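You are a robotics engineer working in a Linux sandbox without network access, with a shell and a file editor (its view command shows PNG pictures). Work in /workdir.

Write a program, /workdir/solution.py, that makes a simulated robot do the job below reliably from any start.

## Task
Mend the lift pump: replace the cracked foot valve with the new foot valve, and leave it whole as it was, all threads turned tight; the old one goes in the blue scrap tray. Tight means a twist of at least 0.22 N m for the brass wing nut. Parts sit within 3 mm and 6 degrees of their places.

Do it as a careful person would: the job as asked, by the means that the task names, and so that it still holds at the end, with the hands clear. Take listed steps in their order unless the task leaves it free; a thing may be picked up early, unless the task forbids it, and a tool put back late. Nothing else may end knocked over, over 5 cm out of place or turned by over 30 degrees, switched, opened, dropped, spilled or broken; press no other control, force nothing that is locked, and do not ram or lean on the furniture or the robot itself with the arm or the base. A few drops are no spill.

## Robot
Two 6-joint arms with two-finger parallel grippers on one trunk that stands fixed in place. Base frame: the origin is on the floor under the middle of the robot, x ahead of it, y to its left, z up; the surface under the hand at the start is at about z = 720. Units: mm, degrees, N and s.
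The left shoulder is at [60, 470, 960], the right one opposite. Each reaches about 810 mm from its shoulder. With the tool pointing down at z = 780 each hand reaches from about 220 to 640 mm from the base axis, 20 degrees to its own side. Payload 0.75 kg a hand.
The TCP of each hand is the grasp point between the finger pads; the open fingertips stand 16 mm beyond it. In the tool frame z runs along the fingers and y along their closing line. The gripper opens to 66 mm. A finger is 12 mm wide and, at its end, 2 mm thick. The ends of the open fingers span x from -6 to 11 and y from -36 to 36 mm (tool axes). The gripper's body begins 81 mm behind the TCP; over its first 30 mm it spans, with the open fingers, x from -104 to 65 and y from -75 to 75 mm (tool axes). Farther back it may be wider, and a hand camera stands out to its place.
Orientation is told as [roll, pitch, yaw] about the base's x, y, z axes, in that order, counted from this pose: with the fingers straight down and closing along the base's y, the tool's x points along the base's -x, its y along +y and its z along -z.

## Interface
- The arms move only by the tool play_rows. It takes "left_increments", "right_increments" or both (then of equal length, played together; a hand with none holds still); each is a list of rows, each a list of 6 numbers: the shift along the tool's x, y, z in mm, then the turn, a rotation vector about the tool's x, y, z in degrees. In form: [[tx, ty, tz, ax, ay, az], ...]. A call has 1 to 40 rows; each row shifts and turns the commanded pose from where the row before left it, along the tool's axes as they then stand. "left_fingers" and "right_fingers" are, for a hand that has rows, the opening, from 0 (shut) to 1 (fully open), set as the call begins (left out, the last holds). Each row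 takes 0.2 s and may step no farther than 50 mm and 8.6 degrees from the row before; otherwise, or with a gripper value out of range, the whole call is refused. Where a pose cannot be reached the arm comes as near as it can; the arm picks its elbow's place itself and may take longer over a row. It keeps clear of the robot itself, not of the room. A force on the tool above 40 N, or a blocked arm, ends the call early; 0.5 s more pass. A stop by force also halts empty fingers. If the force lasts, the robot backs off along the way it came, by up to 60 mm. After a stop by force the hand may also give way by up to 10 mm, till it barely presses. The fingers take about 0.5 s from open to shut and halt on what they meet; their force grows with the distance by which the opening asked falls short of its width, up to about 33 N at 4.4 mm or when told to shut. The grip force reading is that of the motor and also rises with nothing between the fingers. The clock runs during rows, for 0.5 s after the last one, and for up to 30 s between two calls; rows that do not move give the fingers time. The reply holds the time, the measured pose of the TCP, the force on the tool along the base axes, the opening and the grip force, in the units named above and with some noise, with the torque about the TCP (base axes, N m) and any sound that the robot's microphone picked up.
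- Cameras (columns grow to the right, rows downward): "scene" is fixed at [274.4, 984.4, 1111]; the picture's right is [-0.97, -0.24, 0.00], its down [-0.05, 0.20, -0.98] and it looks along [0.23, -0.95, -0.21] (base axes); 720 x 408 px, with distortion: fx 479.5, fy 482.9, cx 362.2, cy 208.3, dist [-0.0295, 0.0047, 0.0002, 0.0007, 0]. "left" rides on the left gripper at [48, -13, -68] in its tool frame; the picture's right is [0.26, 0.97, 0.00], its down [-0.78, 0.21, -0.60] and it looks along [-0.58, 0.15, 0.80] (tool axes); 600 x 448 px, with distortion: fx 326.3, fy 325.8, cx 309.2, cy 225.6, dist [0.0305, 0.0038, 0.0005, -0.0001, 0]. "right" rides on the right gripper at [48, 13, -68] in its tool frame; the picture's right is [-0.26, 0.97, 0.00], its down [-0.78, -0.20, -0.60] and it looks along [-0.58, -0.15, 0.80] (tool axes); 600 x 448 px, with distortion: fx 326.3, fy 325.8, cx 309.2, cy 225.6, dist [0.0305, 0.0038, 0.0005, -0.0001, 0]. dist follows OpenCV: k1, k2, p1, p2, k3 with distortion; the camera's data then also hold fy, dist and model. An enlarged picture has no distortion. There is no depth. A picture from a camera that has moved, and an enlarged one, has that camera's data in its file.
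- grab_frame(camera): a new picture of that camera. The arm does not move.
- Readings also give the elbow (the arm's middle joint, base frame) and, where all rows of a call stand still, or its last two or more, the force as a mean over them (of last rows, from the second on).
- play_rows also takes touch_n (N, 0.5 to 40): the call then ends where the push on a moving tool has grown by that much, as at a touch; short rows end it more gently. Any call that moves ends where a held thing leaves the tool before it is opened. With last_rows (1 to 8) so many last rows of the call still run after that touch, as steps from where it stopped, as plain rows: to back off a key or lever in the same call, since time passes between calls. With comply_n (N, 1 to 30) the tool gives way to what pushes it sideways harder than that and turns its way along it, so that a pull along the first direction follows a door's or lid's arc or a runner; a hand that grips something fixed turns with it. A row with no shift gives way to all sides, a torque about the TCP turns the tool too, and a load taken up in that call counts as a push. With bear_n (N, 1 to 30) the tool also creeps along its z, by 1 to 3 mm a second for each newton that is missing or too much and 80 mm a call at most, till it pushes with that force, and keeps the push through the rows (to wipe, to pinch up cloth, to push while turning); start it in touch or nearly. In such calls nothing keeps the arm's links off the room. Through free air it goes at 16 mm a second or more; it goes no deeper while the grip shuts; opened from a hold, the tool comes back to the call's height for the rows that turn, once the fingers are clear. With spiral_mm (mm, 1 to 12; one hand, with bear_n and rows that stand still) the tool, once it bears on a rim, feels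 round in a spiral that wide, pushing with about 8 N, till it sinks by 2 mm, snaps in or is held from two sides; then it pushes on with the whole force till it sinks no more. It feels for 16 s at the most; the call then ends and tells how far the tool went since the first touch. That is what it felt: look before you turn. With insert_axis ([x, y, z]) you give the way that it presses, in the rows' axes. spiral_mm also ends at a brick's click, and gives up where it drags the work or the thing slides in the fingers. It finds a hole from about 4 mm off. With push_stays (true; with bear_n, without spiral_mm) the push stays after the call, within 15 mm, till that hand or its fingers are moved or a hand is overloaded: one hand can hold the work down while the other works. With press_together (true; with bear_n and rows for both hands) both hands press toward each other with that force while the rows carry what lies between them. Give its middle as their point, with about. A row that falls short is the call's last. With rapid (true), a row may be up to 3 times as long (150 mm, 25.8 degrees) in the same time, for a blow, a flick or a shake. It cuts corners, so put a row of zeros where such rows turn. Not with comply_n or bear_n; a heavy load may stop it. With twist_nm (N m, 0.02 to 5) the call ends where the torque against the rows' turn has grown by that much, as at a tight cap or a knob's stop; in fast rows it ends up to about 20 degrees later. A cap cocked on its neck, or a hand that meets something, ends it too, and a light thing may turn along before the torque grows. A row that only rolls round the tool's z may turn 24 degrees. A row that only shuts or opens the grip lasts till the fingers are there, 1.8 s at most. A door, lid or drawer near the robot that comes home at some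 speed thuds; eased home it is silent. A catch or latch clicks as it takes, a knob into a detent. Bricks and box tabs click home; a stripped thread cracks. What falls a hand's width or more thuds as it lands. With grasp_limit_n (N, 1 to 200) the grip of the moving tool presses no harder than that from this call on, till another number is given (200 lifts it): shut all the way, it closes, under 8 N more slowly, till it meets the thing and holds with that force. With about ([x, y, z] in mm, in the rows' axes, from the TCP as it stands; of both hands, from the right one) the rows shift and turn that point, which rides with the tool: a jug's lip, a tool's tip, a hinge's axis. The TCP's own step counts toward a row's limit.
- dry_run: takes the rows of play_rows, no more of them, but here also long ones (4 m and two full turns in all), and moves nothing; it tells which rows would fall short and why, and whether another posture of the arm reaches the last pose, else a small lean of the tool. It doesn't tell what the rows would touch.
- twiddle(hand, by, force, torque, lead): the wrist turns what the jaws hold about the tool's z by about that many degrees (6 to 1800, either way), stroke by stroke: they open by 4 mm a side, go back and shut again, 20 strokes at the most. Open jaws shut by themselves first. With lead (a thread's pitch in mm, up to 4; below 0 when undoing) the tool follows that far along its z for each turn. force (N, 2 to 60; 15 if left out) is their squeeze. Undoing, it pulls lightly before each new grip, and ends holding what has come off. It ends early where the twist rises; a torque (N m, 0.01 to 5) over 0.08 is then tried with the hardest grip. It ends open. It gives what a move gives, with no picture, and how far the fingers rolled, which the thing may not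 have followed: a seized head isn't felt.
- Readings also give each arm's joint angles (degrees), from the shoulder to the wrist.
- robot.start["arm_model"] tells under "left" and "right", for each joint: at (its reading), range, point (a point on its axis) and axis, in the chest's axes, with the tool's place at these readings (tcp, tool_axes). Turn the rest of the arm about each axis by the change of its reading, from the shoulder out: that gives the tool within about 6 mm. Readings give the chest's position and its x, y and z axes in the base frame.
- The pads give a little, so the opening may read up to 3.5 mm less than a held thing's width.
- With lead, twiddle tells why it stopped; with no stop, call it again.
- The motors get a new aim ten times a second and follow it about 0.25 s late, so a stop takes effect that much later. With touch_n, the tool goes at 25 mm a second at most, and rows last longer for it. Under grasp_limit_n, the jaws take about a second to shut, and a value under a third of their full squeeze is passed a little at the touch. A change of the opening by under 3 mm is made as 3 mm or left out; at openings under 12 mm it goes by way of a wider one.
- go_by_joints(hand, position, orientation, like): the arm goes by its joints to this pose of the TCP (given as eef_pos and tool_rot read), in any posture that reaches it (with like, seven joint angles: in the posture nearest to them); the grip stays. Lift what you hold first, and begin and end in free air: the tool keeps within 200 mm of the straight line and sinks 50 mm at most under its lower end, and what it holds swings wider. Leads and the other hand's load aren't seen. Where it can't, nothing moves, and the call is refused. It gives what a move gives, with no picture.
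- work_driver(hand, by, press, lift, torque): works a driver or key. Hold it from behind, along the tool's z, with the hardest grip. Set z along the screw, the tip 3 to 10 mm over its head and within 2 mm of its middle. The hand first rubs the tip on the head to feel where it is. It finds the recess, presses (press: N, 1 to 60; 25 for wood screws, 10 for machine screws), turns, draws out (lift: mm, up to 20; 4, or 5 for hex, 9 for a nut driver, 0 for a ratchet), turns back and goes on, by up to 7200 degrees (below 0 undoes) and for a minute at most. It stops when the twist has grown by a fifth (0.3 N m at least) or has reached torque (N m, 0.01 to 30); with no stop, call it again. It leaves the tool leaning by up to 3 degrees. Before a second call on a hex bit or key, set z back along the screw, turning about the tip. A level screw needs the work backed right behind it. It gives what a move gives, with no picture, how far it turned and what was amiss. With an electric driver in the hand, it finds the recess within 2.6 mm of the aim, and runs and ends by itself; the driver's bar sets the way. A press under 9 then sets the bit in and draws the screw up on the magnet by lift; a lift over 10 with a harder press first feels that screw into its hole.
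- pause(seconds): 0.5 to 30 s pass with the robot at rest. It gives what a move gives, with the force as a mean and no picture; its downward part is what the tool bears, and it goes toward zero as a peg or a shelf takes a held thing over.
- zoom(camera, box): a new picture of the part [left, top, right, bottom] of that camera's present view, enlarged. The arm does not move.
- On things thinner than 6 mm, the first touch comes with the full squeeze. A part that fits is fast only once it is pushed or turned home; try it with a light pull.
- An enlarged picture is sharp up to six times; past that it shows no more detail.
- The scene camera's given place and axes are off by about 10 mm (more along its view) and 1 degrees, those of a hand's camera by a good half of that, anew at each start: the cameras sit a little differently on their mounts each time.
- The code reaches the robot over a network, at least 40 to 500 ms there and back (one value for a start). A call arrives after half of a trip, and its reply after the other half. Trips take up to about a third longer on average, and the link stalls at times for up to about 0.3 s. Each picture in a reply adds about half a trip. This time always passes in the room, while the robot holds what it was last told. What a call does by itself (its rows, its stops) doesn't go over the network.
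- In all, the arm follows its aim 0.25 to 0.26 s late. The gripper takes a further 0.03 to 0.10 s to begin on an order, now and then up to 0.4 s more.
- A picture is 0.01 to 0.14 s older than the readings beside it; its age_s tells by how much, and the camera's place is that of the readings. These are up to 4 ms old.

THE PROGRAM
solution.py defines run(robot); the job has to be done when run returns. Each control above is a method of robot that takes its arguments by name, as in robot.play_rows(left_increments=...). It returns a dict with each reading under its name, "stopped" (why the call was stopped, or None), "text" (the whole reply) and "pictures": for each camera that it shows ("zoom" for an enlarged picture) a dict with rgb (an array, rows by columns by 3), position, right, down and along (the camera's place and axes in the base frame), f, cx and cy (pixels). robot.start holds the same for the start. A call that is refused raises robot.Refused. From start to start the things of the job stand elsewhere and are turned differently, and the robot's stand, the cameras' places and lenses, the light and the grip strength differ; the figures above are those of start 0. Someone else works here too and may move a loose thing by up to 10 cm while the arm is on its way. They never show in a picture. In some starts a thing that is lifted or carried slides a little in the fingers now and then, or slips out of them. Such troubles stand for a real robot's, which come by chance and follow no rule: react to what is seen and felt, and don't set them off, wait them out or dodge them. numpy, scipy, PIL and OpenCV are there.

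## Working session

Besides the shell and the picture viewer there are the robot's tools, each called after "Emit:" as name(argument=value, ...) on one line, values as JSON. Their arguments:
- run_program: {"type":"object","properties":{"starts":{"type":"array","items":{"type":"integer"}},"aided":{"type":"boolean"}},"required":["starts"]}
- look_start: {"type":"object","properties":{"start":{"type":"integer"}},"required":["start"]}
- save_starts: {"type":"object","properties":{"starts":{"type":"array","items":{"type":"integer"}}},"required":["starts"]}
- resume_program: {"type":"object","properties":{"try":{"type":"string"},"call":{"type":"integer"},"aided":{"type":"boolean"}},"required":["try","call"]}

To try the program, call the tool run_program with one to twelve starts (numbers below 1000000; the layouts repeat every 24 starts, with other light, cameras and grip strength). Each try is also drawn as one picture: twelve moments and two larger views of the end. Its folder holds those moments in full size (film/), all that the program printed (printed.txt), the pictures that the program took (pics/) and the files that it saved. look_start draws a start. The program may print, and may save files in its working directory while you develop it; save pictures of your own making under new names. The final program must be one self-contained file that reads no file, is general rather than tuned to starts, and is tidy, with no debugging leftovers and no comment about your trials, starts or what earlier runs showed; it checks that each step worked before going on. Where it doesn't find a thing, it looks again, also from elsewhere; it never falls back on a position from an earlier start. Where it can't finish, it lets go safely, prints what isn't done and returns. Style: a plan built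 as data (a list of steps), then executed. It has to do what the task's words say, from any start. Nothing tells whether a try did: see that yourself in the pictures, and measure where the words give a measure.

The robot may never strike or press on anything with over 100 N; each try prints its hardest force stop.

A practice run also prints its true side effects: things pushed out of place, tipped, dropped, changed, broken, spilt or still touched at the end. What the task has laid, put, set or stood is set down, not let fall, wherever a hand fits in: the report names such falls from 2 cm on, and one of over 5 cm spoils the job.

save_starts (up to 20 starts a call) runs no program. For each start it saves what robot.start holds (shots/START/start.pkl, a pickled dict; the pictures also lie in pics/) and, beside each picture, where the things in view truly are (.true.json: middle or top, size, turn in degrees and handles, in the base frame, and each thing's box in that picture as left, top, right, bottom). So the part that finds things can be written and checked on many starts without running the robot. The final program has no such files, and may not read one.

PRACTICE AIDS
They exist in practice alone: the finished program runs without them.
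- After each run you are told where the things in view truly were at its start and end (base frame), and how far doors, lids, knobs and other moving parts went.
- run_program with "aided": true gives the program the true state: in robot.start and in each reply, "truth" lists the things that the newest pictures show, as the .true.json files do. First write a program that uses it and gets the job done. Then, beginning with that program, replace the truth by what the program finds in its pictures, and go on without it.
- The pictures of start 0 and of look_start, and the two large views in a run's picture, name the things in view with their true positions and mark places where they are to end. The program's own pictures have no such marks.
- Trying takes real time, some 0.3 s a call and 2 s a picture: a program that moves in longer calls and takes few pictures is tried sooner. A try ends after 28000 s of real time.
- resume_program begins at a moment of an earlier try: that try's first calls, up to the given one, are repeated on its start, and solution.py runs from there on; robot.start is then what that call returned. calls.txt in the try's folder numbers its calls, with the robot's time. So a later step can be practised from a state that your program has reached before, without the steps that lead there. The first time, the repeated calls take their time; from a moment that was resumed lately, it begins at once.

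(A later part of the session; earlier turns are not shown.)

```bash
cd /workdir && ls && wc -l src/*.py
```

```text
__pycache__
base.py
build.sh
cams0.pkl
dev.py
dimfit.py
dims.py
e1.py
e2.py
ed.py
fl.py
hooks.py
kin.py
lg.sh
lib.py
ln.sh
mk.sh
model.py
mont.py
old_arm.py
old_work.py
pics
plan.py
plot.py
rp.py
runs
scen.py
shots
sl.py
sm.sh
smoke.py
solution.py
src
src_026
src_030
start0
t1.py
t10.py
t11.py
t12.py
t2.py
t3.py
t4.py
t5.py
t6.py
t7.py
t8.py
t9.py
tab.py
tr.py
v
vis.py
x1.py
x2.py
x3.py
x4.py
x5.py
x6.py
y1.py
y2.py
y3.py
z1.py
z2.py
z3.py
z4.py
  190 src/a_geom.py
  107 src/b_model.py
  164 src/c_view.py
  110 src/d_find.py
  330 src/e_arm.py
  184 src/f_bench.py
  397 src/g_hand.py
  450 src/h_job.py
 1932 total
```

```bash
cd /workdir && cat src/a_*.py src/b_*.py src/c_*.py
```

```text
import re
from typing import NamedTuple

import cv2
import numpy as np
from scipy.spatial import ConvexHull
from scipy.spatial.transform import Rotation as Rot

# ---------------------------------------------------------------- poses (4 x 4; mm and degrees)

DOWN = np.diag([-1.0, 1.0, -1.0, 1.0])


def pose(shift=(0, 0, 0), turn=(0, 0, 0)):
    T = np.eye(4)
    T[:3, :3] = Rot.from_rotvec(turn, degrees=True).as_matrix()
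    T[:3, 3] = shift
    return T


def nudge(x):
    return pose(x[:3], x[3:6])


def upright(x, y, z, yaw=0.0):
    return pose((x, y, z), (0, 0, yaw))


def inv(T):
    out = np.eye(4)
    out[:3, :3] = T[:3, :3].T
    out[:3, 3] = -T[:3, :3].T @ T[:3, 3]
    return out


def apply(T, points):
    return np.asarray(points, float) @ T[:3, :3].T + T[:3, 3]


def turn_of(T):
    return Rot.from_matrix(T[:3, :3]).as_rotvec(degrees=True)


def six(T):
    return np.r_[T[:3, 3], turn_of(T)]


def yaw_of(T):
    """Heading of the y axis, counted from the world's y; good for parts and for the tool."""
    return np.degrees(np.arctan2(-T[0, 1], T[1, 1]))


def lean_of(T):
    return np.degrees(np.arccos(min(1.0, abs(T[2, 2]))))


def leans(T):
    return lean_of(T) > 4


def swing_of(T):
    """The turn that leans the tool from straight down to this pose."""
    axis = np.cross((0, 0, -1), T[:3, 2])
    return axis * lean_of(T) / (norm(axis) + 1e-12)


def tilt_of(T):
    return np.degrees(np.arccos(np.clip(T[2, 2], -1, 1)))


def wrap(angle, period=360.0):
    return (angle + period / 2) % period - period / 2


def shifted(T, shift):
    return pose(shift) @ T


def raised(T, height):
    return shifted(T, (0, 0, height))


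def gap(T, goal):
    return np.r_[goal[:3, 3] - T[:3, 3], turn_of(goal @ inv(T))]


def norm(v):
    return np.linalg.norm(v, axis=-1)


def ramp(x, low, high):
    return np.clip((x - low) / (high - low), 0, 1)


# ---------------------------------------------------------------- shapes

NONE, WOOD, GREEN, BRASS, RED, STEEL, LEATHER, BLUE, DARK, PAPER = range(10)


class Hull:
    """A convex lump of one paint. One painted NONE is a hole in the other lumps of its part."""

    def __init__(self, points, paint, traced=True):
        self.points, self.paint, self.traced = np.asarray(points, float), paint, traced
        hull = ConvexHull(self.points)
        planes, face = np.unique(np.round(hull.equations, 5) + 0.0, axis=0, return_inverse=True)
        self.normals, self.offsets = planes[:, :3], -planes[:, 3]
        self.middle = (self.points.min(0) + self.points.max(0)) / 2
        self.radius = norm(self.points - self.middle).max()
        edges = np.array([(*np.delete(hull.simplices[i], k), face[i], face[j])
                          for i, near in enumerate(hull.neighbors) for k, j in enumerate(near) if j > i])
        bend = np.sum(self.normals[edges[:, 2]] * self.normals[edges[:, 3]], 1)
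        self.edges, self.sharp = edges[bend < 0.99999], bend[bend < 0.99999] < 0.8

    def span(self, eye, rays):
        """Distances at which unit rays from the eye enter and leave."""
        enter, leave = np.full(len(rays), np.inf), np.full(len(rays), -np.inf)
        to = self.middle - eye
        near = np.nonzero(to @ to - (rays @ to) ** 2 < self.radius ** 2)[0]
        slope = rays[near] @ self.normals.T
        t = (self.offsets - self.normals @ eye) / np.where(np.abs(slope) < 1e-12, 1e-12, slope)
        enter[near] = np.where(slope < 0, t, 0).max(1, initial=0)
        leave[near] = np.where(slope >= 0, t, 1e9).min(1, initial=1e9)
        return enter, leave

    def distance(self, points):
        """How far, at the least, the nearest of the points lies outside."""
        near = points[norm(points - self.middle) < self.radius + 40]
        return (near @ self.normals.T - self.offsets).max(1).min(initial=40.0)

    def outline(self, eye):
        """The edges that can show as lines from the eye, as pairs of point numbers."""
        front = (self.normals @ eye > self.offsets)[self.edges[:, 2:]]
        shown = (front[:, 0] != front[:, 1]) | (self.sharp & (front[:, 0] | (self.paint == NONE)))
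        return self.edges[shown, :2]


def ring(r, z, at=(0, 0), n=48):
    a = np.arange(n) * 2 * np.pi / n
    r *= 2 / (1 + np.cos(np.pi / n))
    return np.c_[at[0] + r * np.cos(a), at[1] + r * np.sin(a), np.full(n, z)]


def turned(profile, paint, at=(0, 0), n=48, traced=True):
    return Hull(np.vstack([ring(r, z, at, n) for r, z in profile]), paint, traced)


def drum(r, z0, z1, paint, at=(0, 0), n=48, traced=True):
    return turned([(r, z0), (r, z1)], paint, at, n, traced)


def prism(corners, z0, z1, paint, traced=True):
    return Hull([(x, y, z) for x, y in corners for z in (z0, z1)], paint, traced)


def box(xs, ys, zs, paint=DARK, traced=True):
    return prism([(x, y) for x in xs for y in ys], *zs, paint, traced)


def rounded(half_x, half_y, r, z):
    return np.vstack([ring(r, z, (sx * (half_x - r), sy * (half_y - r)), 16) for sx in (1, -1) for sy in (1, -1)])


def pipe(a, b, r, paint, traced=True):
    R = Rot.align_vectors([np.subtract(b, a)], [[0, 0, 1]])[0].as_matrix()
    return Hull(np.vstack([ring(r, 0, n=24) @ R.T + end for end in (a, b)]), paint, traced)


def skin(hulls):
    """Points a few mm apart along the edges of a shape."""
    points = np.vstack([np.linspace(a, b, 2 + int(norm(a - b) / 4))
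                        for h in hulls if h.paint != NONE for a, b in h.points[h.edges[:, :2]]])
    return points[np.unique(np.round(points / 4), axis=0, return_index=True)[1]]


def cast(bodies, rays):
    """Depth, paint and body number of the first hit of each ray; bodies are (hulls, pose in the camera)."""
    depth, paint, who = np.full(len(rays), np.inf), np.zeros(len(rays), int), np.full(len(rays), -1)
    for i, (hulls, T) in enumerate(bodies):
        eye, local = inv(T)[:3, 3], rays @ T[:3, :3]
        holes = [h.span(eye, local) for h in hulls if h.paint == NONE]
        for h in hulls:
            if h.paint == NONE:
                continue
            enter, leave = h.span(eye, local)
            for hole_in, hole_out in holes + holes[-2::-1]:
                enter = np.where((hole_in <= enter + 0.05) & (enter < hole_out), hole_out, enter)
            hit = (enter < leave - 0.05) & (enter < depth)
            depth[hit], paint[hit], who[hit] = enter[hit], h.paint, i
    return depth, paint, who


# ---------------------------------------------------------------- the pump's parts
# The world frame is the pump's: origin on the table under its axis, the spout toward -x, the tie rods on y.
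# A part's own origin is the middle of its underside.

TABLE_Z = 720.0
ROD_Y, ROD_TOP, PLUNGER_STROKE = 52.0, 162.0, 59.0
PITCH, THREAD_TOP = 1.25, 159.4
PLATE, PLATE_TOP = np.array([65.0, 100.0]), 20.0
HEAD, HEAD_TOP = np.array([29.0, 65.0]), 12.0
TRAY, TRAY_FLOOR = np.array([47.0, 62.0]), 4.0
SIDES = (1, -1)


def base_shape():
    """The wooden plate with its label, the foot with its inlet pipe, and the tie rods on their lugs."""
    plate = [(sx * (PLATE[0] - chamfer), sy * (PLATE[1] - chamfer), z) for sx in SIDES for sy in SIDES
             for chamfer, z in ((0, 0), (0, PLATE_TOP - 1.5), (1.5, PLATE_TOP))]
    lugs = [np.vstack([ring(9, z, (0, side * ROD_Y), 24) for z in (20, 32)]
                      + [(x, side * 28, z) for x in (-22, 22) for z in (20, 32)]) for side in SIDES]
    return [Hull(plate, WOOD), box((-63.3, -41), (-50.3, 10), (19, 20.1), PAPER),
            drum(38, 20, 48.5, GREEN), drum(29.5, 36, 48.5, NONE), pipe((35, 0, 30), (85, 0, 30), 7, BRASS, traced=False),
            *[Hull(lug, GREEN, traced=False) for lug in lugs],
            *[turned([(3.9, 32), (3.9, ROD_TOP - 0.3), (3.6, ROD_TOP)], STEEL, (0, side * ROD_Y), 24) for side in SIDES]]


def valve_shape(disc, boss):
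    return [drum(27, 0, 4, disc), turned([(11, 4), (11, 21.5), (9.5, 23)], boss, n=32)]


def barrel_shape():
    elbow = pose((-52.1, 0, 61.3))
    spout = [apply(elbow @ pose(turn=(0, -bend - 90, 0)), ring(7.85, on, (10.3, 0), 24))
             for bend, on in ((0, -26.1), (0, 0), (30, 0), (60, 0), (60, 14))]
    return [drum(28, 0, 100, GREEN), drum(23, 0, 100, NONE), pipe((-26, 0, 71.6), (-32.5, 0, 71.6), 9.2, GREEN),
            *[Hull(np.vstack(pair), GREEN) for pair in zip(spout, spout[1:])]]


def head_shape():
    web = [(-8.3, -ROD_Y), (8.3, -ROD_Y), (26.7, 0), (8.3, ROD_Y), (-8.3, ROD_Y), (-26.7, 0)]
    return [drum(28.8, 0, 12, GREEN), *[drum(12.9, 0, 12, GREEN, (0, side * ROD_Y), 32) for side in SIDES],
            prism(web, 0, 12, GREEN), drum(12.9, 12, 24, BRASS, n=32), drum(5.7, 0, 24, NONE, n=24),
            *[drum(4.5, 0, 12, NONE, (0, side * ROD_Y), 24) for side in SIDES]]


def nut_shape():
    wing = [(8, 2), (8, 12), (12.4, 25), (19.6, 25), (22, 17.8), (18.1, 10), (12, 2)]
    return [drum(9.45, 0, 12.9, BRASS, n=32), drum(4.2, 0, 12.9, NONE, n=24),
            *[Hull([(x, side * y, z) for x in (-2.2, 2.2) for y, z in wing], BRASS) for side in SIDES]]


def tray_shape():
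    return [Hull(np.vstack([rounded(*TRAY, 11, 0), *(rounded(*TRAY + 3, 14, z) for z in (4, 28))]), BLUE),
            Hull(np.vstack([rounded(*TRAY, 11, z) for z in (TRAY_FLOOR, 28)]), NONE)]


SHAPES = {
    "base": base_shape(),
    "old valve": valve_shape(DARK, GREEN),
    "new valve": valve_shape(LEATHER, BRASS),
    "barrel": barrel_shape(),
    "plunger": [drum(22.5, 0, 22, LEATHER), turned([(5, 22), (5, 129.5), (3.5, 131)], STEEL, n=24)],
    "head": head_shape(),
    "left nut": nut_shape(),
    "right nut": nut_shape(),
    "knob": [drum(11.9, 0, 16, RED), turned([(11.9, 16), (17.9, 19.5), (17.9, 31.2), (10.6, 37)], RED)],
    "tray": tray_shape(),
}
SKINS = {name: skin(hulls) for name, hulls in SHAPES.items()}
BOUNDS = {name: box(*zip(points.min(0), points.max(0))) for name, points in SKINS.items()}
SEATS = {"base": np.eye(4), "old valve": upright(0, 0, 36), "new valve": upright(0, 0, 36), "barrel": upright(0, 0, 40),
         "plunger": upright(0, 0, 59), "head": upright(0, 0, 140), "left nut": upright(0, ROD_Y, 152),
         "right nut": upright(0, -ROD_Y, 152), "knob": upright(0, 0, 174)}

# The fingertips stand 16 mm beyond the TCP, and their middle lies a little toward the camera.
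TIP = np.array([3.5, 0.0, 16.0])
FULL_OPENING = 66.0


def finger_shape(side):
    def section(up):
        return [(x, side * y, 16 - up) for x in (-1.44 - 0.37 * up, 8.46 + 0.2 * up)
                for y in (-0.2 + 0.1 * up, 1.6 + 0.43 * up)]
    knuckle = [(14 + 15 * np.cos(a), side * y, -47 + 15 * np.sin(a))
               for a in np.arange(12) * np.pi / 6 for y in (8, 25)]
    return [Hull(section(0) + section(48), DARK),
            Hull(knuckle + section(48) + [(-30, side * 8, -55), (-30, side * 28, -55)], DARK, traced=False),
            box((-16, 21), (side * 8, side * 28), (-75, -58), traced=False)]


FINGERS = {side: finger_shape(side) for side in SIDES}


def hand_shape(camera_side):
    """The hand behind its fingers: rail, motor, wrist, a bracket with its housing, and the camera on its stalk."""
    return [box((-19, 20), (-76, 76), (-98, -73)), box((-36, 18), (-19, 19), (-130, -86)), box((-40, 22), (-32, 32), (-200, -126)),
            Hull([(x, y, z) for x, z in ((-36, -86), (-72, -113), (-72, -135), (-36, -135)) for y in (-17, 17)], DARK),
            Hull([(x, y, z) for x, z in ((-68, -113), (-106, -94), (-122, -118), (-80, -138)) for y in (-25, 25)], DARK),
            box((20, 66), (3 * camera_side, 23 * camera_side), (-97, -74))]


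HANDS = {"left": hand_shape(-1), "right": hand_shape(1)}


def finger_bodies(mount, opening):
    return [(FINGERS[s], inv(mount) @ pose((0, s * opening / 2, 0))) for s in SIDES]


# ---------------------------------------------------------------- pictures

def paint_maps(image):
    """How much each pixel looks like each paint, after taking out the colour cast."""
    log, light = np.log(image + 6), image.mean(2)
    rg, gb = log[..., 0] - log[..., 1], log[..., 1] - log[..., 2]
    pale = (light > np.percentile(light, 60)) & (np.abs(rg) < 0.35) & (np.abs(gb) < 0.35)
    if pale.sum() > 200:
        rg, gb = rg - np.median(rg[pale]), gb - np.median(gb[pale])
    light = light / np.percentile(light, 85)
    grey = ramp(np.hypot(rg, gb), 0.3, 0.16)
    maps = np.zeros((10, *light.shape), np.float32)
    maps[GREEN] = ramp(rg, -0.12, -0.35) * ramp(gb, -0.12, 0.02)
    maps[BLUE] = ramp(gb, -0.15, -0.4) * ramp(rg, -0.05, -0.25)
    maps[RED] = ramp(rg - gb, 0.3, 0.6) * ramp(rg, 0.25, 0.6)
    maps[BRASS] = ramp(gb, 0.2, 0.5) * ramp(gb - rg, 0.1, 0.35) * ramp(rg, -0.1, 0.05)
    maps[WOOD] = ramp(rg, 0.12, 0.35) * ramp(rg - gb, 0.6, 0.35) * ramp(rg - gb, -0.3, -0.1)
    maps[LEATHER] = ramp(rg, 0.12, 0.3) * ramp(gb, 0.12, 0.35)
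    maps[DARK] = grey * ramp(light, 0.55, 0.4)
    maps[PAPER] = grey * ramp(light, 0.4, 0.6)
    maps[STEEL] = 0.3 * grey
    maps[NONE] = 0.4 * grey * ramp(light, 0.45, 0.7)
    return maps


class View:
    """A picture without distortion, its paint maps and the camera pose that came with it."""

    def __init__(self, picture):
        self.focal = np.array([picture["f"], picture.get("fy", picture["f"])], float)
        self.centre = np.array([picture["cx"], picture["cy"]], float)
        self.rgb = np.ascontiguousarray(picture["rgb"])
        self.size = np.array(self.rgb.shape[1::-1])
        if picture.get("dist") is not None:
            K = np.vstack([np.c_[np.diag(self.focal), self.centre], [0, 0, 1]])
            grid = cv2.initUndistortRectifyMap(K, np.array(picture["dist"], float), None, K,
                                               self.rgb.shape[1::-1], cv2.CV_32FC1)
            self.rgb = cv2.remap(self.rgb, *grid, cv2.INTER_CUBIC, borderMode=cv2.BORDER_REPLICATE)
        axes = np.array([picture["right"], picture["down"], picture["along"]], float).T
        self.given = pose(picture["position"], Rot.from_matrix(axes).as_rotvec(degrees=True))
        self.image = cv2.GaussianBlur(self.rgb.astype(np.float32), (0, 0), 0.6)
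        self.maps = paint_maps(self.image)

    def project(self, points):
        return points[..., :2] / np.maximum(points[..., 2:], 1) * self.focal + self.centre

    def rays(self, pixels):
        rays = np.c_[(pixels - self.centre) / self.focal, np.ones(len(pixels))]
        return rays / norm(rays)[:, None]

    def inside(self, pixels, margin=5):
        return np.all((pixels > margin) & (pixels < self.size - 1 - margin), -1)


def sample(image, pixels):
    pixels = pixels.astype(np.float32)
    return cv2.remap(image, pixels[..., 0], pixels[..., 1], cv2.INTER_LINEAR, borderMode=cv2.BORDER_REPLICATE)


class Outline:
    """Points along the lines where the first `traced` bodies should show a change of paint."""

    def __init__(self, view, bodies, traced, spacing=4.0):
        found = [np.zeros((0, 7))]
        for i, (hulls, T) in enumerate(bodies[:traced]):
            eye = inv(T)[:3, 3]
            for h in hulls:
                if not h.traced:
                    continue
                a, b = h.points[h.outline(eye).T]
                length = norm(view.project(apply(T, a)) - view.project(apply(T, b))).clip(1e-6, 1500) / spacing
                run = np.r_[0, np.cumsum(length)]
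                at = np.arange(0.5, run[-1])
                k = np.searchsorted(run, at) - 1
                along = (b - a)[k]
                found.append(np.c_[a[k] + along * ((at - run[k]) / length[k])[:, None],
                                   along / norm(along)[:, None], np.full(len(k), i)])
        found = np.vstack(found)
        self.points, self.who = found[:, :3], found[:, 6].astype(int)
        seen = self.placed(bodies)
        pixels = view.project(seen)
        across = (view.project(self.placed(bodies, 0.1 * found[:, 3:6])) - pixels)[:, ::-1] * [1, -1]
        across /= norm(across)[:, None] + 1e-9
        k = np.nonzero((seen[:, 2] > 15) & view.inside(pixels))[0]
        probes = np.vstack([pixels[k] + d * across[k] for d in (0, -0.4, 0.4, -2, 2)])
        depth, paint, _ = (a.reshape(5, -1) for a in cast(bodies, view.rays(probes)))
        far = norm(seen[k])
        clear = ((depth[0] > far - 0.6) & (depth[1:3].min(0) < far + 4)
                 & (paint[1] != paint[2]) & (paint[1] == paint[3]) & (paint[2] == paint[4]))
        k = k[clear]
        self.points, self.who, self.pixels, self.across = self.points[k], self.who[k], pixels[k], across[k]
        self.before, self.after = paint[1][clear], paint[2][clear]
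        self.view, self.targets, self.matched = view, self.pixels, np.zeros(len(k), bool)

    def placed(self, bodies, offset=0.0):
        T = np.array([T for _, T in bodies])[self.who]
        return np.einsum("nij,nj->ni", T[:, :3, :3], self.points + offset) + T[:, :3, 3]

    def match(self, reach):
        """Seeks, across each line, the place where the picture shows the expected change."""
        t = np.arange(-reach - 3, reach + 3.01, 0.5)
        path = self.pixels[:, None] + t[None, :, None] * self.across[:, None]
        likeness = np.zeros(path.shape[:2], np.float32)
        for paint in set(self.before) | set(self.after):
            sign = (self.before == paint) * 1.0 - (self.after == paint)
            likeness += sign[:, None] * sample(self.view.maps[paint], path)
        n = len(t) - 12
        change = sum(likeness[:, 6 - j:6 - j + n] - likeness[:, 6 + j:6 + j + n] for j in range(2, 7)) / 5
        colour = sample(self.view.image, path)
        step = norm(colour[:, 7:7 + n] - colour[:, 5:5 + n])
        peak = np.zeros(step.shape, bool)
        peak[:, 1:-1] = (step[:, 1:-1] >= step[:, :-2]) & (step[:, 1:-1] > step[:, 2:])
        merit = peak * change.clip(0, 1) * np.sqrt(step) * np.exp(-0.5 * (t[6:-6] / reach) ** 2)
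        i, j = np.arange(len(step)), merit.argmax(1).clip(1, n - 2)
        left, top, right = step[i, j - 1], step[i, j], step[i, j + 1]
        offset = t[6 + j] + 0.25 * np.clip((left - right) / np.minimum(left - 2 * top + right, -1e-3), -1, 1)
        self.targets = self.pixels + offset[:, None] * self.across
        self.matched = peak[i, j] & (change[i, j] > 0.25) & (top > 4)

    def misses(self, bodies):
        return np.sum((self.view.project(self.placed(bodies)) - self.targets) * self.across, 1)


class Fit:
    """Moves bodies till their outlines lie on the picture's.

    place(x) gives the bodies for the unknowns x, which are scaled so that each is 0 +- 1 beforehand.
    """

    def __init__(self, view, place, traced, x, reaches):
        self.x, self.cov = np.array(x, float), np.eye(len(x))
        for reach in reaches:
            self.outline = line = Outline(view, place(self.x), traced, 4.0 if reach < 10 else 6.0)
            if len(line.who) < 8:
                break
            line.match(reach)
            miss = line.misses(place(self.x))
            J = np.array([line.misses(place(self.x + d)) - miss for d in np.eye(len(x)) * 1e-3]).T * 1e3
            move = np.zeros(len(x))
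            for scale in reach * np.array([0.6, 0.45, 0.35, 0.25]):
                weight = line.matched / (1 + ((miss + J @ move) / scale) ** 2) / max(1.5, scale) ** 2
                self.cov = np.linalg.inv(J.T @ (J * weight[:, None]) + np.eye(len(x)))
                move = -self.cov @ (J.T @ (weight * miss) + self.x)
            self.x = self.x + move
        self.bodies = place(self.x)
        self.hits = line.matched & (np.abs(line.misses(self.bodies)) < 1.3)

    def count(self, bodies=None):
        """How many points of these bodies were looked for, and how many were found."""
        own = np.ones(len(self.hits), bool) if bodies is None else np.isin(self.outline.who, bodies)
        return int(own.sum()), int(self.hits[own].sum())

    def share(self, bodies=None):
        sought, found = self.count(bodies)
        return found / (sought + 5)

    def merit(self, bodies=None):
        sought, found = self.count(bodies)
        return found - 0.6 * (sought - found)

    def shows(self, bodies=None):
        return self.count(bodies)[1] >= 15 and self.share(bodies) > 0.45
```

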